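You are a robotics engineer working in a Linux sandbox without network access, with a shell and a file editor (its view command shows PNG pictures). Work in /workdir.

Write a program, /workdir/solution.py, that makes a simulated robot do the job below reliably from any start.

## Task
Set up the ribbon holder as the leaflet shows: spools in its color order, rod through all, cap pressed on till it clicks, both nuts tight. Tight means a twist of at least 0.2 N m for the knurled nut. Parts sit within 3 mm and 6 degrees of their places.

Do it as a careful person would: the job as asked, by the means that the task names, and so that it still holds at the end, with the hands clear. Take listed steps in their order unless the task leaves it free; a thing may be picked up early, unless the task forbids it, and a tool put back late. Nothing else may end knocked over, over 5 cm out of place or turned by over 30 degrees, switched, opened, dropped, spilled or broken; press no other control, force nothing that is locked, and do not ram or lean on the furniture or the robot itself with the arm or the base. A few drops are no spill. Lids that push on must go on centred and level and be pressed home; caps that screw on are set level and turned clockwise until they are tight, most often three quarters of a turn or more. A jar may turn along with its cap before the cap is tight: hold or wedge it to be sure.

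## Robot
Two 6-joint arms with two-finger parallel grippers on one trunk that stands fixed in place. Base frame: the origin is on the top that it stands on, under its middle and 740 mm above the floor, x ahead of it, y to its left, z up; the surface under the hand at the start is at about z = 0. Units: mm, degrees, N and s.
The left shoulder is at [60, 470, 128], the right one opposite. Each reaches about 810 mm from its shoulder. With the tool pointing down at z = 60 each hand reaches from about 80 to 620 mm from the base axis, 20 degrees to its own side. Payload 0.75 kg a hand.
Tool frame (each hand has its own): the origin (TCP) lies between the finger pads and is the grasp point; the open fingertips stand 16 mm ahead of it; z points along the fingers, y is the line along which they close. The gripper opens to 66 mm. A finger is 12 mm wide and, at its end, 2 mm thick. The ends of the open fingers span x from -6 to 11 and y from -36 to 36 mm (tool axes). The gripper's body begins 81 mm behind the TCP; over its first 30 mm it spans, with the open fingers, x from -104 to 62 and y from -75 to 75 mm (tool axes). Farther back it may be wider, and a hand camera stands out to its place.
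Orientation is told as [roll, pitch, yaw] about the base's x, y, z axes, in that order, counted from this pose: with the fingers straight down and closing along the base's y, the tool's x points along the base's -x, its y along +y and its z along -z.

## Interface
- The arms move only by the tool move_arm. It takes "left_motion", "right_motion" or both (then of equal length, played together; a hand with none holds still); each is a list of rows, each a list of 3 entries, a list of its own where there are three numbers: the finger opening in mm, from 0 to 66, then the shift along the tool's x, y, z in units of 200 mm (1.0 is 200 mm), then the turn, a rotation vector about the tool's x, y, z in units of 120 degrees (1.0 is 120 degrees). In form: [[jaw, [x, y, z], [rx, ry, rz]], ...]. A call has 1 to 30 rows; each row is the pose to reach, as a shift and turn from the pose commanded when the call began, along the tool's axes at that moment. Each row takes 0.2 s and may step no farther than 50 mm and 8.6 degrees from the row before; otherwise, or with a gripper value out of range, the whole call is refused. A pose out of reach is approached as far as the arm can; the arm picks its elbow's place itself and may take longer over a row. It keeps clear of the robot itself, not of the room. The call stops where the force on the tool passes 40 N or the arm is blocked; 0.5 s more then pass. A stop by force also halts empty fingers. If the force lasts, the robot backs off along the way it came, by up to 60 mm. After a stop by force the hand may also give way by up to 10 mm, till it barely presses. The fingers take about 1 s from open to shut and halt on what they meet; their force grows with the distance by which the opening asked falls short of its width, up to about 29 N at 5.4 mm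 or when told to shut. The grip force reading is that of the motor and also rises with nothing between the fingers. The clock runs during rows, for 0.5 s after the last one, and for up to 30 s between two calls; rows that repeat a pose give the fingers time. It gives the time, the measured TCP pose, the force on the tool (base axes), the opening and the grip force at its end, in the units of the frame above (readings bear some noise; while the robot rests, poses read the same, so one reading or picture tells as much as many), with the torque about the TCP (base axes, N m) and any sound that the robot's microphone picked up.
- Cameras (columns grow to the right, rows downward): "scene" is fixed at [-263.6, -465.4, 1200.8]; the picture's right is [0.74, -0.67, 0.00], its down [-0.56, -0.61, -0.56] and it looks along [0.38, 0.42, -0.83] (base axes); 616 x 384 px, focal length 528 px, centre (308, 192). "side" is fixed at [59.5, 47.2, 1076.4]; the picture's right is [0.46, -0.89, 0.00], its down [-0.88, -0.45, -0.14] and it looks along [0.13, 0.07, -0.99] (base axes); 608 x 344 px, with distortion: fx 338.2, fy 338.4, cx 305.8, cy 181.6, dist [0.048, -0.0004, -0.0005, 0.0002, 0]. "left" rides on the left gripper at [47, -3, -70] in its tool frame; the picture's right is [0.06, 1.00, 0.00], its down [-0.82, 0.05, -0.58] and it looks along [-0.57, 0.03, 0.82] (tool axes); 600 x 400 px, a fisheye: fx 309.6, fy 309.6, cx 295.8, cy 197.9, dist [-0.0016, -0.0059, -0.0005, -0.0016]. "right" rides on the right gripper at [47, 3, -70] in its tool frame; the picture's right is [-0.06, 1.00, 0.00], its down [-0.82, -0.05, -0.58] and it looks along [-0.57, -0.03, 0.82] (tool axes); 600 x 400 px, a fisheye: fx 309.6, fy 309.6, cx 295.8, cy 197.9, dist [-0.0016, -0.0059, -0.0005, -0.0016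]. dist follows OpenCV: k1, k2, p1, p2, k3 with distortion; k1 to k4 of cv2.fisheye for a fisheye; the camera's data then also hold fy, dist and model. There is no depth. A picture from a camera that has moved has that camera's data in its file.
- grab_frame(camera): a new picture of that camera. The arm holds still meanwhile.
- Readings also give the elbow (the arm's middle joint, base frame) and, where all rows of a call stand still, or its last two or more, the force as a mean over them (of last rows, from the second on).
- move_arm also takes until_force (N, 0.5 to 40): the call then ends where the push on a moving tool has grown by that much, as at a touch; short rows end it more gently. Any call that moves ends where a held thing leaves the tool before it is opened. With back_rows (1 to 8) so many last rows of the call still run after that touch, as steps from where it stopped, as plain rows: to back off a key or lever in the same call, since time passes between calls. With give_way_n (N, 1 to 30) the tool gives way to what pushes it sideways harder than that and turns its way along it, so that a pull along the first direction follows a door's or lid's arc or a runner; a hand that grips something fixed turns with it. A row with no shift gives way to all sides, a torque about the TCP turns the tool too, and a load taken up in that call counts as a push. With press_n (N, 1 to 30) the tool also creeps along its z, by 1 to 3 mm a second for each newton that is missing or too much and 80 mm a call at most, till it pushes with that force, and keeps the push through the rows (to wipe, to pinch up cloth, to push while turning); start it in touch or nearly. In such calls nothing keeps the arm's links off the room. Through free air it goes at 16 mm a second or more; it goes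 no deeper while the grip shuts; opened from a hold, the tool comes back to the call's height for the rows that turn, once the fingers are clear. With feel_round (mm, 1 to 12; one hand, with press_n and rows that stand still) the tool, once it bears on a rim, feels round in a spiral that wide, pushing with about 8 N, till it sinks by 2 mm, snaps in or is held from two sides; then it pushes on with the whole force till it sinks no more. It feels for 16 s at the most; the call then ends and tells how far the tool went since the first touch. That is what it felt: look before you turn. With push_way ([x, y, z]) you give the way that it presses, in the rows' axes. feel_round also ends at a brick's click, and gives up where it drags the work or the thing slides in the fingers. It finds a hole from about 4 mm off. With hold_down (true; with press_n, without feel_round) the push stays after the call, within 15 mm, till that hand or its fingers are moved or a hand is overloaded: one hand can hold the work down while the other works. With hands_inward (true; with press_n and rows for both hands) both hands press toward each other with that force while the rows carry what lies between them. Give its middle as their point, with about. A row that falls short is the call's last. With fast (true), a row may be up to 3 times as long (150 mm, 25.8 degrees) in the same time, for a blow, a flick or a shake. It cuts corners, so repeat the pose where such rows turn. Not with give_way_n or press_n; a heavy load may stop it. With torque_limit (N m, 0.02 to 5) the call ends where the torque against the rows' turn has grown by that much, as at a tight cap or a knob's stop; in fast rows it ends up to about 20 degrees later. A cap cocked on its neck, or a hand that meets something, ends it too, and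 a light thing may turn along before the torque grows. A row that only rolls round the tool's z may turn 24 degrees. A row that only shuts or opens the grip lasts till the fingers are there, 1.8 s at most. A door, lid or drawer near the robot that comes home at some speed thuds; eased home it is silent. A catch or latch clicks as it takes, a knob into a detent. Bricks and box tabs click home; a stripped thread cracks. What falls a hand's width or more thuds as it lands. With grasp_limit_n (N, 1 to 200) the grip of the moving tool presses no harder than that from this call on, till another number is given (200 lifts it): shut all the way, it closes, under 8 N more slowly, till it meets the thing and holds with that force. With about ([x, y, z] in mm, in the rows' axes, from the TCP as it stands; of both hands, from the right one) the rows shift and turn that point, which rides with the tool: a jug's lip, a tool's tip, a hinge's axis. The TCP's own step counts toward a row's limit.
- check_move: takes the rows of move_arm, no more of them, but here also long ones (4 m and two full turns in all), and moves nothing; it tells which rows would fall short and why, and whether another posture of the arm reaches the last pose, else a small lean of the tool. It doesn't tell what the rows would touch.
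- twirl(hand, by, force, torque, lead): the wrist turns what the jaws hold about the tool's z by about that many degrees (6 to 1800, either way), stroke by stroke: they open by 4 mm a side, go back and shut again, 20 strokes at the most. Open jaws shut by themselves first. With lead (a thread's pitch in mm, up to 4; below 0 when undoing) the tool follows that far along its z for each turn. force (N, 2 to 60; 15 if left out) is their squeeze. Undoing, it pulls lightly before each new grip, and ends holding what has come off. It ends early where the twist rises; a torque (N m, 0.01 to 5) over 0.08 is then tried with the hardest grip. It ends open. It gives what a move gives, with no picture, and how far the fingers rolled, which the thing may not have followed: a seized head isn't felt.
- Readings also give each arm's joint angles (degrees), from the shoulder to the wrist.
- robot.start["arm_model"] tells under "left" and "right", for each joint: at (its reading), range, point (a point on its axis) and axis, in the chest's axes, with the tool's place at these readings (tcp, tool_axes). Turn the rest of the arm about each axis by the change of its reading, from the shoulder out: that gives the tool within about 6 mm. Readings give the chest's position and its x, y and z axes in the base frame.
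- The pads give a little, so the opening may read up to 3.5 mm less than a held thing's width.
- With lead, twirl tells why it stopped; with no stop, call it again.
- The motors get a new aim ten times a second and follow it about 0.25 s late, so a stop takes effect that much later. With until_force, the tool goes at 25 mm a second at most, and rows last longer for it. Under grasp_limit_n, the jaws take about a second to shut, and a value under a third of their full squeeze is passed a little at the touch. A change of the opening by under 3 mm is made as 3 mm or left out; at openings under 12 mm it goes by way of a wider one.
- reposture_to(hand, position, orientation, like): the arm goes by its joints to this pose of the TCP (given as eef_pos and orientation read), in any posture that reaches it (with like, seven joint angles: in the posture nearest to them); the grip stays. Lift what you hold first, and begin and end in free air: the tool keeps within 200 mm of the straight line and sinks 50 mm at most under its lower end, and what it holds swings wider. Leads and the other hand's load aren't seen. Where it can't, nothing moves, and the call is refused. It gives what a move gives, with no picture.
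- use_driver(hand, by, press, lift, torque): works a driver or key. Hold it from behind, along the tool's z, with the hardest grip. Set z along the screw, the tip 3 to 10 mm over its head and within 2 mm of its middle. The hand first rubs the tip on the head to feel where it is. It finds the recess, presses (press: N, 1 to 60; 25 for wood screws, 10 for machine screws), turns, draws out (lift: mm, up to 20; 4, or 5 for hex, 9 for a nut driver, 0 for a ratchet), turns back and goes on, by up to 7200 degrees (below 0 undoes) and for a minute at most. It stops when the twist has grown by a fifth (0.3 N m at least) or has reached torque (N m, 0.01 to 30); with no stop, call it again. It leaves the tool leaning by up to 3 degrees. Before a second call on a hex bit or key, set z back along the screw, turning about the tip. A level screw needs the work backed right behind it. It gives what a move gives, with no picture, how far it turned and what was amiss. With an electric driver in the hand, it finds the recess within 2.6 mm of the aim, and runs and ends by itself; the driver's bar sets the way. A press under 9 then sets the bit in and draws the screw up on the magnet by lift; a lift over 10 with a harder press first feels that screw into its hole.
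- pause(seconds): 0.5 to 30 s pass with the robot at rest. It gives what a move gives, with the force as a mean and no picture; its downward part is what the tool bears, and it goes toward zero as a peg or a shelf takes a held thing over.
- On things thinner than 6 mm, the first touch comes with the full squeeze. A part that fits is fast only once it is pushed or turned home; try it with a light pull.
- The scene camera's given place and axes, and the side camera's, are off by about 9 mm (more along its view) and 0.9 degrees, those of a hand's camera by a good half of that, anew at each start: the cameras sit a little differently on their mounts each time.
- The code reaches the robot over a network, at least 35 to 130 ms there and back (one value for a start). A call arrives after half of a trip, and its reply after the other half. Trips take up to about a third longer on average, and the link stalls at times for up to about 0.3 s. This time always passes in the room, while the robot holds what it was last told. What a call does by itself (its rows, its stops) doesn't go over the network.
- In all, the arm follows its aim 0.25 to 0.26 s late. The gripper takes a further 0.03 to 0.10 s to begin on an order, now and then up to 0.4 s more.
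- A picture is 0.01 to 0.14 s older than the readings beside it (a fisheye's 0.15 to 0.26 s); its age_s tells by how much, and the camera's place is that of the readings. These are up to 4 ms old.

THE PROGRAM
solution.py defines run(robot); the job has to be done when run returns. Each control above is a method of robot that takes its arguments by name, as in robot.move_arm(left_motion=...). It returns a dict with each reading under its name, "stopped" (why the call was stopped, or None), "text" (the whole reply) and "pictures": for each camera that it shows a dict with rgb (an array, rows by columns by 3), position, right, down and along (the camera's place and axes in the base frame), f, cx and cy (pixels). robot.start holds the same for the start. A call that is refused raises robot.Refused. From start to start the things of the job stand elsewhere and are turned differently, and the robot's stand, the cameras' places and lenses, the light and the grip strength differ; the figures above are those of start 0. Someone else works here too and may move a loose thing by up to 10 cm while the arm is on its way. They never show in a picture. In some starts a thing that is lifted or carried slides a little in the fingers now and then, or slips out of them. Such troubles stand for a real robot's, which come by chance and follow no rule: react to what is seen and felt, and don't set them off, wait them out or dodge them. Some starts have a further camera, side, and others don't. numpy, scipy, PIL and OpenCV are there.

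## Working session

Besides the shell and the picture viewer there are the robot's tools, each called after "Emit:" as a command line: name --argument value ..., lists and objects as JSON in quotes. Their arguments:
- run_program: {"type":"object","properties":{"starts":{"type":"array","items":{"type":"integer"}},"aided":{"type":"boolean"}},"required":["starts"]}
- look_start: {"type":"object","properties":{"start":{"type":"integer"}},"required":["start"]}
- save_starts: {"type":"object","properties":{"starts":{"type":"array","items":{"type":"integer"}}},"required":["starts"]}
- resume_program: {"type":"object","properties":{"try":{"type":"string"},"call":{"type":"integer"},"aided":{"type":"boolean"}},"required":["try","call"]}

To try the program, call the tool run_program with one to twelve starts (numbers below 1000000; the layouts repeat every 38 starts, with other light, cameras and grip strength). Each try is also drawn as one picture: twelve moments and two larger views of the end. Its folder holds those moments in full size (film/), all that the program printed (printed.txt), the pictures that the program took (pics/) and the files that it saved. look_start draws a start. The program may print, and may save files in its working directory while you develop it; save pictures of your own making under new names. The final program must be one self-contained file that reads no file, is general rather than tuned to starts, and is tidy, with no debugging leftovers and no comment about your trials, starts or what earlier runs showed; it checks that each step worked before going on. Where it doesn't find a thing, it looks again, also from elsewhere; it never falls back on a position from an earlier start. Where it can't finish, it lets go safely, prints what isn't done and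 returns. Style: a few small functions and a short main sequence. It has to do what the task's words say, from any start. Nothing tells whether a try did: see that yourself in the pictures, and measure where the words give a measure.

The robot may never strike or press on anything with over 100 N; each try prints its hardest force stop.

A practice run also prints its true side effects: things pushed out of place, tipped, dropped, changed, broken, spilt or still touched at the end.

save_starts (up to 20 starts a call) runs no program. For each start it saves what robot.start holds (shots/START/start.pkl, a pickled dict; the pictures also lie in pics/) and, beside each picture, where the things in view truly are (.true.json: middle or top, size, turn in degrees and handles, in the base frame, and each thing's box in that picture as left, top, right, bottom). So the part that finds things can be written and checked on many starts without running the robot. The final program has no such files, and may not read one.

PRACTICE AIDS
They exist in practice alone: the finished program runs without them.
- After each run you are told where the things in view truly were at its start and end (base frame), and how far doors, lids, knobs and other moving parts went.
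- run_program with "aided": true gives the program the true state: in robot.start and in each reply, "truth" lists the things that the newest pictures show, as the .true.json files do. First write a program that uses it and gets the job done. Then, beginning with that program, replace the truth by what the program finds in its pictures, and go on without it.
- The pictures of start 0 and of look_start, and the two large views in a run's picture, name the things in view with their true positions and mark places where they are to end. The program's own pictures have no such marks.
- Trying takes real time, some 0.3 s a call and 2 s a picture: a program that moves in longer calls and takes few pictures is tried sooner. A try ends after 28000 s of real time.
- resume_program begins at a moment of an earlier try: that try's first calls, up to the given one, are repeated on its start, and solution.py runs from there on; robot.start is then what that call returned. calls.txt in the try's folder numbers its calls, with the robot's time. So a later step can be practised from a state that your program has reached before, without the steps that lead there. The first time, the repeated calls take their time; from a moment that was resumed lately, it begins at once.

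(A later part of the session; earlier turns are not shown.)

```bash
cd /workdir && ls -la . src runs | head -120 && wc -l src/*.py && cat mk.sh
```

```text
.:
total 600
drwxr-xr-x  8 agent agent   4096 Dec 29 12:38 .
drwxr-xr-x 22 root  root    4096 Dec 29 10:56 ..
-rw-r--r--  1 agent agent   3212 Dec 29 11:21 ba0.py
-rw-r--r--  1 agent agent 318031 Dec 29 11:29 cal.pkl
-rw-r--r--  1 agent agent    480 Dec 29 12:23 ds.py
-rw-r--r--  1 agent agent   3521 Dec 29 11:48 dv.py
-rw-r--r--  1 agent agent   1286 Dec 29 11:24 exp1.py
-rw-r--r--  1 agent agent   1385 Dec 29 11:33 exp2.py
-rw-r--r--  1 agent agent   2527 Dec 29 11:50 exp3.py
-rw-r--r--  1 agent agent   1492 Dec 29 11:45 exp4.py
-rw-r--r--  1 agent agent   1224 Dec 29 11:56 exp5.py
-rw-r--r--  1 agent agent    838 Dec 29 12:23 exp6.py
-rw-r--r--  1 agent agent   1269 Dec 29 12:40 exp7.py
-rw-r--r--  1 agent agent   1173 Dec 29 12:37 exp8.py
-rw-r--r--  1 agent agent    865 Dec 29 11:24 exp_head.py
-rwxr-xr-x  1 agent agent     91 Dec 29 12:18 mk.sh
drwxr-xr-x  2 agent agent   4096 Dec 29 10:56 pics
-rw-r--r--  1 agent agent   1690 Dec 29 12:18 rec.py
drwxr-xr-x 26 agent agent   4096 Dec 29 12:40 runs
drwxr-xr-x 42 agent agent   4096 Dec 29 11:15 shots
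-rw-r--r--  1 agent agent    330 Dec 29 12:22 show.py
-rw-r--r--  1 agent agent  65683 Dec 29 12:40 solution.py
drwxr-xr-x  2 agent agent   4096 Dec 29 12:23 src
drwxr-xr-x  3 agent agent   4096 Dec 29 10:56 start0
-rw-r--r--  1 agent agent   1542 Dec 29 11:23 t1.py
-rw-r--r--  1 agent agent   1694 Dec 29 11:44 t10.py
-rw-r--r--  1 agent agent   1571 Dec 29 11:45 t11.py
-rw-r--r--  1 agent agent    633 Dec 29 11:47 t12.py
-rw-r--r--  1 agent agent    929 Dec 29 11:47 t13.py
-rw-r--r--  1 agent agent    318 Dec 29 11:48 t14.py
-rw-r--r--  1 agent agent   2287 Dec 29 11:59 t15.py
-rw-r--r--  1 agent agent   1376 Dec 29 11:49 t16.py
-rw-r--r--  1 agent agent    781 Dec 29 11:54 t17.py
-rw-r--r--  1 agent agent   1557 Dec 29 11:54 t18.py
-rw-r--r--  1 agent agent   2401 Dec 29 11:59 t19.py
-rw-r--r--  1 agent agent   1001 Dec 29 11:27 t2.py
-rw-r--r--  1 agent agent   1362 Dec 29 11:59 t20.py
-rw-r--r--  1 agent agent   1134 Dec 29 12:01 t21.py
-rw-r--r--  1 agent agent    211 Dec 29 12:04 t22.py
-rw-r--r--  1 agent agent   1085 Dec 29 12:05 t23.py
-rw-r--r--  1 agent agent   1418 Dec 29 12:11 t24.py
-rw-r--r--  1 agent agent    412 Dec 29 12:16 t25.py
-rw-r--r--  1 agent agent    694 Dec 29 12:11 t26.py
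-rw-r--r--  1 agent agent   1140 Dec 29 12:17 t27.py
-rw-r--r--  1 agent agent    389 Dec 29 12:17 t28.py
-rw-r--r--  1 agent agent    140 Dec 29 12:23 t29.py
-rw-r--r--  1 agent agent   1672 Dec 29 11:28 t3.py
-rw-r--r--  1 agent agent    296 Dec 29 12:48 t30.py
-rw-r--r--  1 agent agent   2512 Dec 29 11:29 t4.py
-rw-r--r--  1 agent agent   1505 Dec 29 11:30 t5.py
-rw-r--r--  1 agent agent   1128 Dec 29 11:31 t6.py
-rw-r--r--  1 agent agent   1106 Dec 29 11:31 t6b.py
-rw-r--r--  1 agent agent   1057 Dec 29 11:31 t7.py
-rw-r--r--  1 agent agent    793 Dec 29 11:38 t8.py
-rw-r--r--  1 agent agent    372 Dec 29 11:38 t9.py
-rw-r--r--  1 agent agent    827 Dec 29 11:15 util.py
drwxr-xr-x  2 agent agent   4096 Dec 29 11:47 v

runs:
total 104
drwxr-xr-x 26 agent agent 4096 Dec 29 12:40 .
drwxr-xr-x  8 agent agent 4096 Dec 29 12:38 ..
drwxr-xr-x  4 agent agent 4096 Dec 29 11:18 003_start0
drwxr-xr-x  4 agent agent 4096 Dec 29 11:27 004_start0
drwxr-xr-x  4 agent agent 4096 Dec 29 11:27 004_start2
drwxr-xr-x  4 agent agent 4096 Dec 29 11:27 004_start7
drwxr-xr-x  4 agent agent 4096 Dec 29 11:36 005_start0
drwxr-xr-x  4 agent agent 4096 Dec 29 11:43 006_start0
drwxr-xr-x  4 agent agent 4096 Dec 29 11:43 006_start2
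drwxr-xr-x  4 agent agent 4096 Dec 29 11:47 007_start0
drwxr-xr-x  4 agent agent 4096 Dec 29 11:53 008_start11
drwxr-xr-x  4 agent agent 4096 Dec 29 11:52 008_start15
drwxr-xr-x  4 agent agent 4096 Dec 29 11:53 008_start2
drwxr-xr-x  4 agent agent 4096 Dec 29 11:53 008_start24
drwxr-xr-x  4 agent agent 4096 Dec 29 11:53 008_start30
drwxr-xr-x  4 agent agent 4096 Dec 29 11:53 008_start7
drwxr-xr-x  4 agent agent 4096 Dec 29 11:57 009_start2
drwxr-xr-x  4 agent agent 4096 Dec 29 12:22 010_start0
drwxr-xr-x  4 agent agent 4096 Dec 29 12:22 010_start30
drwxr-xr-x  4 agent agent 4096 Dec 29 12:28 011_start0
drwxr-xr-x  4 agent agent 4096 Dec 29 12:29 011_start2
drwxr-xr-x  4 agent agent 4096 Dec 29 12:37 012_start0
drwxr-xr-x  4 agent agent 4096 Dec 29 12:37 012_start2
drwxr-xr-x  4 agent agent 4096 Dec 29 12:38 013_start0
drwxr-xr-x  4 agent agent 4096 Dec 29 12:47 014_start2
drwxr-xr-x  4 agent agent 4096 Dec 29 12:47 014_start7

src:
total 88
drwxr-xr-x 2 agent agent  4096 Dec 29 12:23 .
drwxr-xr-x 8 agent agent  4096 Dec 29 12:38 ..
-rw-r--r-- 1 agent agent  1411 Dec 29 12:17 a_geometry.py
-rw-r--r-- 1 agent agent  4856 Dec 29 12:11 b_shapes.py
-rw-r--r-- 1 agent agent  6114 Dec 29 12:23 c_parts.py
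-rw-r--r-- 1 agent agent 14772 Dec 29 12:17 d_vision.py
-rw-r--r-- 1 agent agent 10790 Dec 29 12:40 e_arm.py
-rw-r--r-- 1 agent agent  4571 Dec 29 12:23 f_calib.py
-rw-r--r-- 1 agent agent  9653 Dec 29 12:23 g_cell.py
-rw-r--r-- 1 agent agent  7369 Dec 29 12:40 h_handle.py
-rw-r--r-- 1 agent agent  3188 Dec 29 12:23 i_steps.py
   58 src/a_geometry.py
   97 src/b_shapes.py
  113 src/c_parts.py
  280 src/d_vision.py
  216 src/e_arm.py
   89 src/f_calib.py
  202 src/g_cell.py
  161 src/h_handle.py
   72 src/i_steps.py
 1288 total
#!/bin/bash
cd /workdir; cat src/*.py rec.py $1 > solution.py; python -c "import solution"
```

```bash
cd /workdir && cat src/a_geometry.py src/b_shapes.py src/c_parts.py
```

```text
from functools import lru_cache

import cv2
import numpy as np
from scipy.ndimage import gaussian_filter1d
from scipy.spatial import ConvexHull
from scipy.spatial.transform import Rotation

# ---------------------------------------------------------------- poses (4 x 4; mm and degrees)

X, Y, Z = np.eye(3)
DOWN = np.diag([-1.0, 1.0, -1.0, 1.0])


def pose(shift=(0, 0, 0), turn=(0, 0, 0)):
    """The pose with this position and rotation vector."""
    result = np.eye(4)
    result[:3, :3] = cv2.Rodrigues(np.radians(np.asarray(turn, float)))[0]
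    result[:3, 3] = shift
    return result


def twist(frame):
    """Position and rotation vector of a pose, as six numbers."""
    return np.r_[frame[:3, 3], Rotation.from_matrix(frame[:3, :3]).as_rotvec(degrees=True)]


def inv(frame):
    return np.linalg.inv(frame)


def apply(frame, points):
    return np.asarray(points, float) @ frame[:3, :3].T + frame[:3, 3]


def unit(vector):
    return vector / (np.linalg.norm(vector, axis=-1, keepdims=True) + 1e-12)


def norm(vector):
    return float(np.linalg.norm(vector))


def shifted(frame, shift):
    return pose(shift) @ frame


def heading(vector):
    return float(np.degrees(np.arctan2(vector[1], vector[0])))


def wrap(angle, period=360):
    return (angle + period / 2) % period - period / 2


def angle_between(a, b):
    return float(np.degrees(np.arccos(np.clip(unit(a) @ unit(b), -1, 1))))


# ---------------------------------------------------------------- shapes


def box(xs, ys, zs):
    return np.array([[x, y, z] for x in xs for y in ys for z in zs], float)


def circle(radius, sides=32):
    angles = np.arange(sides) * 2 * np.pi / sides
    return radius * np.c_[np.cos(angles), np.sin(angles)]


def lathe(axis, profile, at=(0, 0, 0), sides=32):
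    """Corners of a convex body of revolution; profile lists (place along the axis, radius)."""
    return np.vstack([np.insert(circle(radius, sides), axis, place, axis=1) for place, radius in profile]) + at


def plate(half_width, ys, bottom, top, top_radius, bottom_radius=0.0):
    """Corners of an upright plate across y, with rounded corners."""
    arc = circle(1.0, 16)[:5]
    outline = np.vstack([[half_width - top_radius, top - top_radius] + arc * top_radius,
                         [half_width - bottom_radius, bottom + bottom_radius] + arc * [1, -1] * bottom_radius])
    return np.array([[side * x, y, z] for x, z in outline for side in (-1, 1) for y in ys])


def hull_edges(corners):
    """Face planes of a convex body, and its edges as (start, end, one face's normal, the other's)."""
    hull = ConvexHull(corners)
    edges = []
    for face, (triangle, others) in enumerate(zip(hull.simplices, hull.neighbors)):
        for k, other in enumerate(others):
            first, second = hull.equations[[face, other], :3]
            if other > face and first @ second < 0.9999:
                edges.append([*corners[np.delete(triangle, k)], first, second])
    return np.unique(hull.equations.round(6), axis=0), np.array(edges)


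def rim_edges(axis, side, centre, radius):
    """The edges round the mouth of a hole in a face that looks along side * axis."""
    ring = lathe(axis, [(0, radius)], sides=16)
    after = np.roll(ring, -1, axis=0)
    normal = np.tile(np.eye(3)[axis] * side, (len(ring), 1))
    return np.stack([ring * 1.013 + centre, after * 1.013 + centre, normal, -unit(ring + after)], axis=1)


def along_edges(edges, step):
    """Points spread along edges, and the edge of each."""
    counts = np.maximum(1, np.linalg.norm(edges[:, 1] - edges[:, 0], axis=1) / step).astype(int)
    part = np.concatenate([(np.arange(n) + 0.5) / n for n in counts])[:, None]
    index = np.repeat(np.arange(len(edges)), counts)
    return edges[index, 0] + part * (edges[index, 1] - edges[index, 0]), index


class Shape:
    """A rigid thing of convex bodies, with points along its edges; those of blank bodies are not looked for."""

    def __init__(self, colour, bodies, holes=(), blank=(), step=2.0):
        self.colour = colour
        self.solids, outlines = zip(*[hull_edges(body) for body in (*bodies, *blank)])
        self.corners = np.vstack([*bodies, *blank])
        self.skin = np.vstack([self.corners, along_edges(np.vstack(outlines), 4)[0]])
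        self.bounds = self.corners.min(0), self.corners.max(0)
        edges = np.vstack([*outlines[:len(bodies)], *(rim_edges(*hole) for hole in holes)])
        points, index = along_edges(edges, step)
        start, end, first, second = edges[index].transpose(1, 0, 2)
        of_hole, aside = index >= len(edges) - 16 * len(holes), 0.3 * unit(first - second)
        keep = of_hole | (np.minimum(self.distances(points + aside), self.distances(points - aside)) > -0.01)
        self.points, self.tangents = points[keep], unit(end - start)[keep]
        self.faces, self.of_hole = np.stack([first, second], axis=1)[keep], of_hole[keep]
        self.sharp = (self.faces[:, 0] * self.faces[:, 1]).sum(1) < 0.8

    def distances(self, points):
        """How far points are outside the shape, at least."""
        return np.min([(points @ planes[:, :3].T + planes[:, 3]).max(1) for planes in self.solids], axis=0)

    def depth(self, eye, rays):
        """How far each ray goes from the eye, in its own lengths, until it meets the shape."""
        nearest = np.full(len(rays), np.inf)
        for planes in self.solids:
            slope = rays @ planes[:, :3].T
            reach = -(planes[:, :3] @ eye + planes[:, 3]) / np.where(np.abs(slope) < 1e-9, 1e-9, slope)
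            enter = np.where(slope < -1e-9, reach, 0).max(1)
            leave = np.where(slope < -1e-9, np.inf, reach).min(1)
            nearest = np.minimum(nearest, np.where(enter < leave, enter, np.inf))
        return nearest



def gap(first, second, enough=15.0):
    """The least distance between two things, each a shape and its pose; below zero if they overlap."""
    least = enough
    for (shape, frame), (other, other_frame) in ((first, second), (second, first)):
        points = apply(inv(other_frame) @ frame, shape.skin)
        points = points[((points > other.bounds[0] - enough) & (points < other.bounds[1] + enough)).all(1)]
        least = min(least, other.distances(points).min(initial=enough))
    return least

# ---------------------------------------------------------------- the parts
# The holder's frame lies on the table under the rod's middle; y runs along the rod, the studs stand at -x.

TABLE, FLOOR, RAIL_TOP, ROD_HEIGHT, WALL_TOP = -1.3, 10.0, 24.1, 39.0, 59.0
WALL_IN, WALL_OUT, PITCH = 93.15, 101.2, 38.0
STUD_X, STUD_Y, COLLAR_TOP, STUD_TOP = -77.7, 82.2, 19.0, 39.0


def make_holder():
    bodies, blank, holes = [box((-98.3, 42.1), (-WALL_OUT, WALL_OUT), (0, FLOOR))], [], []
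    for side in (-1, 1):
        bodies += [plate(42.1, (side * WALL_IN, side * WALL_OUT), FLOOR - 1, WALL_TOP, 8.4),
                   box((-87.2, -63.4), (side * 100, side * 123.2), (0, 1.5)),
                   box((side * 35.2, side * 42.1), (-94, 94), (FLOOR - 1, RAIL_TOP))]
        bodies += [box((side * 26.25, side * 36), (bay * PITCH - 16.55, bay * PITCH + 16.55), (FLOOR - 1, RAIL_TOP))
                   for bay in range(-2, 3)]
        blank += [lathe(2, [(FLOOR, 8), (COLLAR_TOP, 8)], (STUD_X, side * STUD_Y, 0), 12),
                  lathe(2, [(FLOOR, 3.2), (STUD_TOP, 3.2)], (STUD_X, side * STUD_Y, 0), 8)]
        holes += [(1, side, (0, side * WALL_OUT, ROD_HEIGHT), 5.45), (1, -side, (0, side * WALL_IN, ROD_HEIGHT), 5.45)]
    return Shape('holder', bodies, holes, blank, step=2.5)


def finger_pair(opening, outline):
    """Two bodies; the outline lists corners of a finger's inner face as (x, z, thickness)."""
    return [np.array([[x, side * (opening / 2 + y), z] for x, z, thick in outline for y in (0, thick)])
            for side in (-1, 1)]


@lru_cache
def make_fingers(opening):
    """Both fingers in the tool's frame."""
    tips = finger_pair(opening, ((-1.3, 15.9, 1.5), (8.6, 15.9, 1.5), (22.3, -40, 17.3), (-11.4, -40, 17.3)))
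    roots = finger_pair(opening - 1, ((-13, -34, 20), (23, -34, 20), (34, -50, 20), (34, -66, 20), (-20, -66, 20)))
    return Shape('dark', tips, blank=roots, step=1.0)


def spins(axis, step):
    return [pose(turn=axis * angle) for angle in range(0, 360, step)]


def grip(centre, closing, tilt=0.0):
    """A tool pose in a part's frame: down on it, closing along a level heading, tilted about that line."""
    return pose(centre, Z * (closing - 90)) @ DOWN @ pose(turn=Y * tilt)


class Kind:
    """A kind of part.

    rests: ways to lie, each a pose over the ground with what then carries the part
    yaws, area, mark: the headings to try, and the size and colour of the patch that gives it away
    symmetries: turns that leave it the same
    grips: tool poses in its frame, each with the width between the fingers and a cost"""

    def __init__(self, name, shape, rests, yaws, area, symmetries, grips, mark=None):
        self.name, self.shape, self.rests, self.yaws, self.area = name, shape, rests, yaws, area
        self.symmetries, self.grips, self.mark = symmetries, grips, mark or shape.colour


def lying(height, turn=(0, 0, 0), support=None):
    return pose(Z * height, turn), support and Shape('wood', [box(*support)])


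def make_spool(colour):
    shape = Shape(colour, [lathe(1, [(-12.8, 27.1), (12.8, 27.1)], sides=48)],
                  [(1, side, (0, side * 12.8, 0), 11.8) for side in (-1, 1)])
    rests = [lying(33, support=((-30, 30), (-28, 28), (-33, -19))), lying(28), lying(14, X * 90)]
    grips = [(grip((0, 0, 0), 0, tilt) @ pose((-3, 0, -8)), 56, abs(tilt)) for tilt in (0, -45, 45)]
    grips += [(grip((0, 0, 20), 90) @ pose(-X * 3), 28, 30)]
    return Kind(f'{colour} spool', shape, rests, range(0, 180, 12), (500, 4500),
                [a @ b for a in spins(Y, 10) for b in spins(Z, 180)], grips)


HOLDER = make_holder()
HAND = Shape('dark', [box((-18, 18), (-76, 76), (-95, -68)), box((18, 64), (-14, 14), (-88, -64)),
                      box((-114, -30), (-33, 33), (-132, -84)), box((-40, 40), (-40, 40), (-220, -92))], step=50)
LEAFLET = Shape('white', [np.array([[x, y, z] for x, z in ((0, 0), (193, 0), (152, 265)) for y in (-210, 210)])], step=5)
SPOOLS = {colour: make_spool(colour) for colour in ('red', 'orange', 'yellow', 'green', 'blue')}
DIVIDER = Kind(
    'divider',
    Shape('white', [plate(34.6, (-2.1, 2.1), -28, 16, 7.5, 1)], [(1, s, (0, s * 2.1, 0), 7.2) for s in (-1, 1)], step=1.5),
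    [lying(33, support=((-30, 30), (-17, 17), (-33, -17))), lying(2, X * 90)], range(0, 180, 6), (150, 9000),
    spins(Z, 180),
    [(grip((0, 0, 8), 90, tilt) @ pose((-3, 0, -6)), 4, 0) for tilt in (0, -15, 15, -30, 30)])
ROD = Kind(
    'rod',
    Shape('dark white', [lathe(1, [(-11.5, 9.9), (-10.5, 10.8), (11.3, 10.8)]),
                         lathe(1, [(10, 4.85), (221, 4.85), (230.3, 2.4)], sides=24)]),
    [lying(22, support=((-16, 16), (20, 195), (-22, 2))), lying(11, X * -1.6)], range(0, 360, 3), (250, 1200),
    spins(Y, 10),
    [(grip((0, 0, 0), 180, tilt) @ pose((-3, 0, -7)), 22, cost) for tilt, cost in ((-15, 35), (-25, 0), (-35, 0), (-45, 0), (-55, 0))], mark='dark')
CAP = Kind(
    'cap',
    Shape('dark', [lathe(1, [(-11.7, 11.3), (9.8, 11.3), (11.7, 9.8)])], [(1, -1, (0, -11.7, 0), 5.5)], step=1),
    [lying(11), lying(12, X * -90)], range(-90, 90, 15), (250, 1200),
    spins(Y, 10),
    [(grip((0, 0, 0), closing, tilt) @ pose((-3, 0, -8)), 22, cost)
     for closing, cost in ((180, 0), (0, 40)) for tilt in (0, -20, 20, -45, 45)])
BAR = Kind(
    'guide bar',
    Shape('pink', [box((-9, 9), (-97.1, 97.1), (-5.4, 5.4))],
          [(2, side, (0, end * STUD_Y, side * 5.4), 3.55) for side in (-1, 1) for end in (-1, 1)]),
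    [lying(5.5), lying(9, Y * 90)], range(0, 180, 3), (1000, 6500),
    [a @ b for a in spins(Y, 180) for b in spins(Z, 180)],
    [(grip((0, along, -2.5), 180, tilt) @ pose(-Z * (16 + abs(tilt) / 8)), 18, abs(along - 20) / 4)
     for along in (20, 0, 45, -25, -50) for tilt in (0, -15, 15, -30, 30)])
NUT = Kind(
    'nut',
    Shape('brass', [lathe(2, [(-4.3, 13.25), (4.3, 13.25)])], [(2, 1, (0, 0, 4.3), 3.1)],
          blank=[lathe(2, [(-8.7, 6), (-4, 6)], sides=8)], step=1),
    [lying(8.7)], [0], (250, 1200),
    spins(Z, 15),
    [(grip((0, 0, -5), 90, tilt) @ pose(-Z * (16 + abs(tilt) / 8)), 26.5, tilt * 5) for tilt in (0, 20, 40)])
```

```bash
cd /workdir && cat src/d_vision.py src/e_arm.py
```

```text
# ---------------------------------------------------------------- pictures

# hue from, hue to, least and most saturation, least and most brightness (the table's is 1)
COLOURS = {
    'holder': (105, 165, 0.12, 0.6, 0.12, 9),
    'pink': (320, 355, 0.2, 0.7, 0.2, 9),
    'brass': (33, 52, 0.58, 2, 0.15, 1.3),
    'white': (5, 80, 0.025, 0.38, 0.45, 9),
    'dark': (0, 360, -1, 0.3, -1, 0.53),
    'table': (150, 260, -1, 0.22, 0.5, 9),
    'red': (348, 372, 0.4, 2, 0.2, 9),
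    'orange': (13, 28, 0.58, 2, 0.5, 9),
    'yellow': (36, 58, 0.45, 2, 0.3, 9),
    'green': (112, 165, 0.36, 2, 0.15, 9),
    'blue': (203, 235, 0.36, 2, 0.2, 9),
}
TABLE_RGB = np.array([0.92, 0.98, 1.0])


def ramp(value, edge, width):
    return np.clip((value - edge) / width + 0.5, 0, 1)


class Picture:
    """A hand camera's picture, white-balanced, with the camera's pose and what hides parts of it."""

    def __init__(self, data, frame, gains):
        self.data, self.frame, self.hiding = data, frame, []
        self.rgb = data['rgb'].astype(np.float32) * np.float32(gains)
        shades = self.rgb[::3, ::3].reshape(-1, 3) / TABLE_RGB
        table = shades[(np.ptp(shades, axis=1) < 0.07 * shades[:, 1]) & (shades[:, 1] > 0.45), 1]
        if len(table) > 1500:
            self.rgb /= np.median(table)
        self.hsv = cv2.cvtColor(cv2.GaussianBlur(self.rgb, (0, 0), 0.8), cv2.COLOR_RGB2HSV)
        self.focal = np.array([data['f'], data['fy']])
        self.centre = np.array([data['cx'], data['cy']])
        self.masks = {}
        self.clear = np.zeros(self.rgb.shape[:2], np.float32)
        cv2.circle(self.clear, tuple(self.centre.astype(int).tolist()), int(self.focal[0]) - 4, 1.0, -1)
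        cv2.rectangle(self.clear, (0, 0), (self.clear.shape[1] - 1, self.clear.shape[0] - 1), 0.0, 7)

    def bend(self, angle):
        return angle * (1 + sum(k * angle ** (2 * n + 2) for n, k in enumerate(self.data['dist'])))

    def project(self, points):
        local = apply(inv(self.frame), points)
        radius = np.hypot(local[..., 0], local[..., 1]) + 1e-9
        angle = np.minimum(np.arctan2(radius, local[..., 2]), 1.4)
        return local[..., :2] * (self.bend(angle) / radius)[..., None] * self.focal + self.centre

    def rays(self, pixels):
        offset = (np.asarray(pixels, float) - self.centre) / self.focal
        angle = bent = np.linalg.norm(offset, axis=-1, keepdims=True)
        for _ in range(4):
            angle = angle + bent - self.bend(angle)
        return np.concatenate([unit(offset) * np.sin(angle), np.cos(angle)], axis=-1) @ self.frame[:3, :3].T

    def at_height(self, pixels, height):
        rays = self.rays(pixels)
        return self.frame[:3, 3] + rays * (height - self.frame[2, 3]) / np.minimum(rays[..., 2:], -1e-3)

    def slant(self, points):
        """The angle from the vertical at which the camera sees points."""
        return np.degrees(np.arccos(unit(self.frame[:3, 3] - points)[..., 2]))

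    def covered(self, shape, frame):
        """Which pixels a shape covers."""
        rows, columns = self.clear.shape
        rays = self.rays(np.mgrid[1.5:columns:4, 1.5:rows:4].T.reshape(-1, 2)) @ frame[:3, :3]
        hit = np.isfinite(shape.depth(apply(inv(frame), self.frame[:3, 3]), rays))
        return cv2.dilate(cv2.resize(np.float32(hit).reshape(-1, columns // 4), (columns, rows)), None, iterations=2)

    def shows(self, pixels):
        return sample(self.clear, pixels) > 0.6

    def unhidden(self, points, things):
        """Which points lie behind none of the things."""
        free = np.ones(len(points), bool)
        for shape, frame in things:
            eye = apply(inv(frame), self.frame[:3, 3])
            free[free] = shape.depth(eye, apply(inv(frame), points[free]) - eye) > 0.995
        return free

    def mask(self, colour):
        """How well each pixel matches a colour, from 0 to 1."""
        if ' ' in colour and colour not in self.masks:
            self.masks[colour] = np.maximum(*[self.mask(each) for each in colour.split()])
        if colour not in self.masks:
            hue, saturation, value = cv2.split(self.hsv)
            low, high, pale, deep, dim, bright = COLOURS[colour]
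            fits = ramp(saturation, pale, 0.02 + 0.2 * abs(pale)) * ramp(-saturation, -deep, 0.08)
            fits *= ramp(value, dim, 0.1) * ramp(-value, -bright, 0.15)
            if high - low < 360:
                fits *= ramp(-np.abs(wrap(hue - (low + high) / 2)), (low - high) / 2, 8)
            self.masks[colour] = fits.astype(np.float32)
        return self.masks[colour]


def sample(image, pixels):
    if pixels.size == 0:
        return np.zeros(pixels.shape[:-1] + image.shape[2:], np.float32)
    grid = np.float32(pixels).reshape(-1, pixels.shape[-2], 2)
    values = cv2.remap(image, grid, None, cv2.INTER_LINEAR, borderMode=cv2.BORDER_REPLICATE)
    return values.reshape(pixels.shape[:-1] + image.shape[2:])


# ---------------------------------------------------------------- fitting shapes to edges


def visible_edges(picture, shape, frame, outline_only):
    """Edge points that should show: their indices, pixels, outward normals and which lie on the outline."""
    eye = apply(inv(frame), picture.frame[:3, 3])
    facing = (shape.faces * unit(eye - shape.points)[:, None]).sum(2)
    contour = (facing.prod(1) < 0) & (facing.max(1) > 0.12 * shape.sharp) & ~shape.of_hole
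    crease = shape.sharp & (facing.min(1) > 0.2) | shape.of_hole & (facing[:, 0] > 0.2)
    index = np.flatnonzero(contour if outline_only else contour | crease)
    index = index[picture.unhidden(apply(frame, shape.points[index]), [(shape, frame)])]
    points = apply(frame, shape.points[index])
    pixels = picture.project(points)
    along = unit(picture.project(points + 0.1 * shape.tangents[index] @ frame[:3, :3].T) - pixels)
    normals = along[:, ::-1] * [1, -1]
    outward = picture.project(points + 0.1 * shape.faces[index].sum(1) @ frame[:3, :3].T) - pixels
    normals *= np.sign((normals * outward).sum(1))[:, None]
    beyond = picture.rays(pixels + 3 * normals) @ frame[:3, :3]
    outline = contour[index] & np.isinf(shape.depth(eye, beyond))
    keep = outline if outline_only else np.ones(len(index), bool)
    return index[keep], pixels[keep], normals[keep], outline[keep]


def match_edges(picture, shape, frame, reach):
    """Looks up to reach pixels across each edge; returns points, pixels found, normals and weights."""
    coarse = reach > 5
    edges = visible_edges(picture, shape, frame, coarse)
    seen = picture.shows(edges[1]) & picture.unhidden(apply(frame, shape.points[edges[0]]), picture.hiding)
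    index, pixels, normals, outline = (part[seen] for part in edges)
    if len(index) == 0:
        return np.zeros((0, 3)), pixels, normals, np.zeros(0)
    stride = 1.0 if coarse else 0.5
    steps = np.arange(-reach - 3, reach + 3.1, stride)
    lines = pixels[:, None] + steps[:, None] * normals[:, None]
    fits = sample(picture.mask(shape.colour), lines)
    before, after = np.roll(fits, int(2.5 / stride), 1), np.roll(fits, -int(2.5 / stride), 1)
    if coarse:
        strength = -gaussian_filter1d(fits, 1.5, axis=1, order=1) * 0.5
    else:
        along = normals[:, None, ::-1] * [1, -1]
        colours = sum(sample(picture.rgb, lines + k * along) for k in (-1.2, 0, 1.2)) / 3
        slope = gaussian_filter1d(colours, 1.4, axis=1, order=1) / stride
        grey = slope.mean(2)
        strength = np.sqrt(grey ** 2 + 3 * ((slope - grey[..., None]) ** 2).sum(2))
    peak = (strength >= np.roll(strength, 1, 1)) & (strength > np.roll(strength, -1, 1)) & (np.abs(steps) <= reach)
    gate = np.where(outline[:, None], np.clip(1.5 * (before - after), 0, 1), np.maximum(before, after))
    score = np.minimum(strength, 0.12) * gate * peak * picture.shows(lines)
    rows, best = np.arange(len(index)), np.clip((score * np.exp(-(steps / reach) ** 2)).argmax(1), 1, len(steps) - 2)
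    low, top, high = (strength[rows, best + k] for k in (-1, 0, 1))
    offset = steps[best] + stride * np.clip(0.5 * (high - low) / (2 * top - low - high + 1e-9), -1, 1)
    return shape.points[index], pixels + offset[:, None] * normals, normals, ramp(score[rows, best], 0.035, 0.05)


def edge_system(picture, matches, frame, pivot):
    """Edge misses in pixels, and how they change as the thing moves about the pivot."""
    local, found, normals, _ = matches
    points = apply(frame, local)
    pixels = picture.project(points)
    pull = np.stack([((picture.project(points + 0.01 * axis) - pixels) * normals).sum(1) * 100
                     for axis in pivot[:3, :3].T], axis=1)
    turn = np.cross(apply(inv(pivot), points), pull) * np.pi / 180
    return ((found - pixels) * normals).sum(1), np.c_[pull, turn]


class Fit:
    """A fitted pose, the share of edges that agree with it, their number and what they tell about it."""

    def __init__(self, frame, share, count, information):
        self.frame, self.share, self.count, self.information = frame, share, count, information


def fit(shape, pictures, guess, sigma, reaches=(12, 8, 4, 3, 2), pivot=None):
    """Moves a shape from a guess onto its edges; sigma is the guess's doubt along and about the pivot's axes."""
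    pivot = guess if pivot is None else pivot
    offset, prior, change = inv(pivot) @ guess, np.diag(1.0 / np.square(sigma)), np.zeros(6)
    for reach in reaches:
        matches = [match_edges(picture, shape, pivot @ offset, reach) for picture in pictures]
        trust = np.concatenate([match[3] for match in matches])
        for scale in (0.6, 0.35, 0.25):
            systems = [edge_system(p, m, pivot @ offset, pivot) for p, m in zip(pictures, matches)]
            miss, slope = (np.concatenate(part) for part in zip(*systems))
            weight = trust / (1 + (miss / (scale * reach)) ** 2) ** 2 / max(1.0, reach / 3) ** 2
            information = slope.T @ (slope * weight[:, None])
            step = np.linalg.solve(information + prior, slope.T @ (weight * miss) - prior @ change)
            change += step
            pivot = pivot @ pose(step[:3], step[3:])
    agree = int(((np.abs(miss) < 1.0) & (trust > 0.3)).sum())
    return Fit(pivot @ offset, agree / max(1, len(miss)), agree, information)


def outline_scores(shape, picture, frame, shifts):
    """For each shift of a pose: how well the outline frames the shape's colour, and how much of it shows."""
    index, _, normals, _ = visible_edges(picture, shape, frame, True)
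    if len(index) < 8:
        return np.zeros((2, len(shifts)))
    some = slice(None, None, 1 + len(index) // 70)
    pixels = picture.project(apply(frame, shape.points[index[some]]) + shifts[:, None])
    mask, shown = picture.mask(shape.colour), picture.shows(pixels)
    contrast = sum(sample(mask, pixels - k * normals[some]) - sample(mask, pixels + k * normals[some]) for k in (1.5, 4))
    return (contrast * shown).mean(1) / 2, shown.mean(1)


def level_grid(span, stride):
    steps = np.arange(-span, span + 0.1, stride)
    return np.array([[x, y, 0] for x in steps for y in steps])


def seek(shape, pictures, guess, shifts, yaws=(0,), most=1):
    """The shifts and turns of a guess, apart from each other, whose outlines best frame the shape's colour."""
    frames = [pose(guess[:3, 3], Z * yaw) @ shifted(guess, -guess[:3, 3]) for yaw in yaws]
    scores = np.array([sum(outline_scores(shape, picture, frame, shifts)[0] for picture in pictures)
                       for frame in frames])
    best = []
    while len(best) < most and (not best or scores.max() > 0.2):
        turn, place = np.unravel_index(scores.argmax(), scores.shape)
        best.append(shifted(frames[turn], shifts[place]))
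        scores[:, np.linalg.norm(shifts - shifts[place], axis=1) < 25] = -1
    return best


def blobs(picture, colour, height):
    """For each patch of a colour, the 3 mm cells that it would cover if it lay at that height."""
    mask = cv2.morphologyEx(np.uint8(picture.mask(colour) * picture.clear > 0.5), cv2.MORPH_OPEN, np.ones((3, 3)))
    count, labels = cv2.connectedComponents(cv2.morphologyEx(mask, cv2.MORPH_CLOSE, np.ones((7, 7))))
    for label in range(1, count):
        points = picture.at_height(np.argwhere(labels == label)[:, ::-1], height)
        points = points[picture.slant(points) < 52]
        if len(points) > 40:
            cells = np.unique((points[:, :2] / 3).round(), axis=0) * 3
            yield np.c_[cells, np.zeros(len(cells))]


def contrast(shape, pictures, frame):
    """How well a shape's outline frames its colour in the pictures, up to 1."""
    framed, shown = sum(np.ravel(outline_scores(shape, picture, frame, np.zeros((1, 3)))) for picture in pictures)
    return framed / max(shown, 0.5)


def refit(kind, pictures, guess, doubt=5.0):
    """Fits a resting part anew; returns a score up to 1 and its pose."""
    points = apply(guess, kind.shape.points[::5])
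    pictures = [picture for picture in pictures if picture.shows(picture.project(points)).mean() > 0.4]
    pictures = sorted(pictures, key=lambda picture: picture.slant(points.mean(0)))[:2]
    if not pictures:
        return 0.0, guess
    nearest = min(norm(picture.frame[:3, 3] - guess[:3, 3]) for picture in pictures)
    reaches = [reach for reach in (30, 20, 12, 8, 6) if reach < 600 * doubt / nearest] + [4, 3, 2]
    found = fit(kind.shape, pictures, guess, (doubt, doubt, 1, 0.3, 0.3, 8), reaches, pose(guess[:3, 3]))
    return found.share * contrast(kind.shape, pictures, found.frame), found.frame


def sightings(kind, rest, pictures, ground):
    """Where the pictures may show a part that rests in this way, as (score, pose)."""
    patches = [(picture.slant(cells.mean(0)), picture, cells) for picture in pictures
               for cells in blobs(picture, kind.mark, rest[2, 3]) if kind.area[0] < 9 * len(cells) < kind.area[1]]
    tried = []
    for _, picture, cells in sorted(patches, key=lambda patch: patch[0]):
        middle = cells.mean(0)
        if ground(middle) is None or sum(norm(middle - other) < 10 for other in tried) > 1:
            continue
        tried.append(middle)
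        shifts = (cells - middle)[::1 + len(cells) // 300]
        for guess in seek(kind.shape, [picture], shifted(rest, middle + Z * ground(middle)), shifts, kind.yaws, 4):
            if contrast(kind.shape, [picture], guess) > 0.2:
                yield refit(kind, pictures, guess)


def table_gains(rgb):
    """Gains that give the table, which fills most of a picture's upper part, its known colour."""
    pixels = np.float32(rgb[10:140, 60:540]).reshape(-1, 3) + 1
    plain = (pixels.min(1) > 0.62 * pixels.max(1)) & (pixels.max(1) > 60) & (pixels[:, 2] > 0.9 * pixels[:, 1])
    return TABLE_RGB / np.median(pixels[plain] if plain.sum() > 2000 else pixels, axis=0)


# ---------------------------------------------------------------- an arm

JOINTS = [0, 1, 3, 4, 5, 6]
OPEN = 66.0
# for each joint, in degrees: how far it trails its command, and the run-up and the tolerance of an exact move
FRICTION = np.array([0.17, 1.0, 0.55, 0.13, 0.22, 0.2])
RUN_UP = np.array([0.35, 0.5, 0.4, 0.4, 0.5, 0.6])
TOLERANCE = np.array([0.05, 0.13, 0.09, 0.1, 0.1, 0.15])
HOLDER_NEAR = np.array([345.0, 110.0, 0.0])


class Trouble(Exception):
    """A step did not work."""


def rotation_of(columns, position):
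    frame = pose(position)
    frame[:3, :3] = Rotation.from_matrix(np.transpose(columns)).as_matrix()
    return frame


class Arm:
    """One arm, with its joint errors, its friction and its camera's place."""

    def __init__(self, robot, side):
        self.robot, self.side = robot, side
        model = robot.start['arm_model'][side]
        self.chest = rotation_of(robot.start['chest axes'], robot.start['chest position'])
        self.axes, self.points = unit(np.array(model['axis'])[JOINTS]), np.array(model['point'])[JOINTS]
        self.rest, self.limits = np.array(model['at'])[JOINTS], np.array(model['range'])[JOINTS].T
        self.home = rotation_of(model['tool_axes'], model['tcp'])
        self.base = pose(-HOLDER_NEAR)
        self.offsets = np.zeros(6)
        self.friction, self.bias = FRICTION.copy(), np.zeros(6)
        self.jaw, self.thing, self.held, self.busy = OPEN, None, None, False
        self.note(robot.start)
        self.command = self.angles.copy()
        data = robot.start['pictures'][side]
        camera = rotation_of([data['right'], data['down'], data['along']], data['position'])
        self.mount = inv(self.forward(self.angles)) @ self.base @ camera
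        self.gains = table_gains(data['rgb'])

    def chain(self, angles):
        """The tool's pose at these joint angles, and how it moves per degree of each joint."""
        frame, axes, points = self.base @ self.chest, [], []
        for axis, point, change in zip(self.axes, self.points, angles - self.rest):
            turn = pose(turn=axis * change)
            turn[:3, 3] = point - turn[:3, :3] @ point
            frame = frame @ turn
            axes.append(frame[:3, :3] @ axis)
            points.append(apply(frame, point))
        frame = frame @ self.home
        return frame, np.c_[np.radians(np.cross(axes, frame[:3, 3] - np.array(points))), axes].T

    def forward(self, angles):
        return self.chain(angles)[0]

    def solve(self, goal, angles):
        """Joint angles for a pose, found from the given ones; None if it is out of reach."""
        for _ in range(40):
            frame, slopes = self.chain(angles)
            miss = np.r_[goal[:3, 3] - frame[:3, 3], twist(goal @ inv(frame))[3:]]
            if norm(miss) < 0.002:
                return angles
            step = np.linalg.solve(slopes.T @ slopes + 1e-4 * np.eye(6), slopes.T @ miss)
            angles = angles + step / max(1.0, np.abs(step[:5]).max() / 15)
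            angles[2] = max(angles[2], 4.0)
        return None

    def posture(self, goal, margin=8):
        """Joint angles for a true pose, well inside their ranges; None if there are none."""
        offset = apply(inv(self.base @ self.chest), goal[:3, 3]) - self.points[1]
        swing = self.rest[0] + self.axes[0, 2] * wrap(heading(offset) - heading(self.points[4] - self.points[1]))
        angles = self.solve(goal, np.array([swing, 15, 80, 0, 80, 0]))
        if angles is None:
            return None
        angles[5] = wrap(angles[5])
        slack = np.minimum(angles - self.offsets - self.limits[0], self.limits[1] - angles + self.offsets)
        return angles if slack.min() > margin and slack[2] > 2 * margin and angles[4] > 15 else None

    def note(self, reply):
        self.reply = reply
        turn = Rotation.from_euler('xyz', reply[f'{self.side}_orientation'], degrees=True).as_rotvec(degrees=True)
        read = np.array(reply[f'{self.side}_joint angles'])[JOINTS]
        frame, slopes = self.chain(read)
        told = self.base @ pose(reply[f'{self.side}_eef_pos'], turn) @ DOWN
        miss = np.r_[told[:3, 3] - frame[:3, 3], twist(told @ inv(frame))[3:]]
        weights = np.repeat([1 / 0.13, 1 / 0.04], 3) ** 2
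        self.angles = read + np.linalg.solve(slopes.T * weights @ slopes + np.eye(6) / 0.035 ** 2,
                                             slopes.T * weights @ miss)
        self.opening = reply[f'{self.side}_opening']
        self.force = np.array(reply[f'{self.side}_force'])

    @property
    def shoulder(self):
        return apply(self.base @ self.chest, self.points[1])

    @property
    def tool(self):
        """Where the tool truly is."""
        return self.forward(self.angles + self.offsets)

    def rows(self, commands):
        start = inv(self.forward(self.command))
        steps = [twist(start @ self.forward(command)) for command in commands]
        return {f'{self.side}_motion': [[self.jaw, (step[:3] / 200).tolist(), (step[3:] / 120).tolist()] for step in steps]}

    def play(self, commands, **options):
        """Sends a list of joint commands as rows of move_arm."""
        for first in range(0, len(commands), 30):
            batch = commands[first:first + 30]
            self.note(self.robot.move_arm(**self.rows(batch), **options))
            self.command = self.angles + self.bias if self.reply['stopped'] else batch[-1]
            if self.reply['stopped']:
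                log('STOPPED', self.side, self.reply['stopped'])
                return

    def path(self, start, goal, speed):
        """True joint angles, row by row, along a straight line; big turns go the way the wrist allows."""
        frame = self.forward(start)
        change = twist(inv(frame) @ goal)
        swings = norm(change[3:]) > 25 or norm(change[:3]) > 200
        end = self.posture(goal, 3) if swings else self.solve(goal, start)
        if end is None:
            raise Trouble(f'the {self.side} arm does not reach {goal[:3, 3].round()}')
        turn = np.abs(end - start)[3:].max() if swings else 0
        count = int(np.ceil(max(norm(change[:3]) / speed, norm(change[3:]) / 6, turn / 6, 1)))
        route = []
        for part in np.arange(1, count + 1) / count:
            between = start + part * (end - start)
            waypoint = self.forward(between) if swings else frame @ pose(turn=part * change[3:])
            waypoint[:3, 3] = frame[:3, 3] + part * (goal[:3, 3] - frame[:3, 3])
            exact = self.solve(waypoint, between)
            route.append(between if exact is None else exact)
        return route

    def route(self, goals, speed=30):
        """Joint readings, row by row, from here through true poses."""
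        route = [self.angles + self.offsets]
        for goal in goals:
            route += self.path(route[-1], goal, speed)
        return np.array(route) - self.offsets

    def accepts(self, route):
        """Whether the robot would follow a route without coming too near itself."""
        rows = self.rows(route[np.linspace(0, len(route) - 1, 31).round().astype(int)[1:]] + self.bias)
        return 'every row is in reach' in self.robot.check_move(**rows)['text']

    def drive(self, route, learn=True, **options):
        """Follows joint readings, with each command ahead by the joint's friction, which it learns in free air."""
        anchor, push, commands = route[0], np.zeros(6), []
        for angles in route[1:]:
            moves = np.abs(angles - anchor) > 0.1
            anchor, push = np.where(moves, angles, anchor), np.where(moves, np.sign(angles - anchor), push)
            commands.append(angles + self.bias + push * self.friction)
        self.play(self.bridged(commands + commands[-1:]), **options)
        if learn and not self.reply['stopped']:
            miss = np.clip(route[-1] - self.angles, -1, 1) * np.abs(push)
            far = np.ptp(route, axis=0)[:3].max() > 5
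            self.bias += (0.6 if far else 0.4) * miss
            self.friction = np.clip(self.friction + (0.1 if far else 0.4) * miss * push, 0.3 * FRICTION, 2 * FRICTION)

    def move(self, *goals, speed=30, **options):
        """Takes the tool through true poses; speed is mm a row."""
        self.drive(self.route(goals, speed), **options)

    def poise(self, goal, onward, tries=5):
        """Comes exactly to a pose in free air: each joint that is off runs up anew, the way it will go on."""
        self.move(goal, speed=10)
        target = self.route([goal])[-1]
        way = np.where(self.route([shifted(goal, onward)])[-1] > target, 1, -1)
        off = np.ones(6, bool)
        for _ in range(tries):
            self.drive(np.array([self.angles] + [np.where(off, target - way * RUN_UP * part, self.angles)
                                                 for part in (1, 1, 1, 0.67, 0.33, 0)]))
            off = np.abs(target - self.angles) > TOLERANCE
            if self.reply['stopped'] or not off.any():
                break
        log('  poise', _ + 1, self.tool[:3, 3] - goal[:3, 3], (100 * (target - self.angles)).round())

    def bridged(self, commands):
        """The commands, with more put in wherever a step is too long for one row."""
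        result = [self.command]
        for command in commands:
            step = twist(inv(self.forward(result[-1])) @ self.forward(command))
            count = int(max(norm(step[:3]) / 45, norm(step[3:]) / 8)) + 1
            result += list(np.linspace(result[-1], command, count + 1)[1:])
        return result[1:]

    def restart(self, goal=None):
        """Goes to a pose in free air by an absolute order, so that the commanded pose is known again."""
        angles = (self.angles if goal is None else self.posture(goal, 3) - self.offsets) + self.bias
        frame = inv(self.base) @ self.forward(angles)
        turn = Rotation.from_matrix((frame @ DOWN)[:3, :3]).as_euler('xyz', degrees=True)
        self.note(self.robot.reposture_to(hand=self.side, position=frame[:3, 3].tolist(), orientation=turn.tolist(),
                                          like=np.insert(angles, 2, 0).tolist()))
        self.command = angles

    def set_jaw(self, opening):
        self.jaw = float(np.clip(opening, 0, OPEN))
        self.play([self.command] * 2)

    def settle(self, seconds=0.6):
        self.note(self.robot.pause(seconds=seconds))

    def look(self):
        self.settle()
        data = self.robot.grab_frame(camera=self.side)['pictures'][self.side]
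        return self.picture(data)

    def picture(self, data):
        """A picture of this hand's camera, with the fingers masked."""
        picture = Picture(data, self.tool @ self.mount, self.gains)
        picture.clear *= 1 - picture.covered(make_fingers(max(round(self.opening), 1)), self.tool)
        return picture
```

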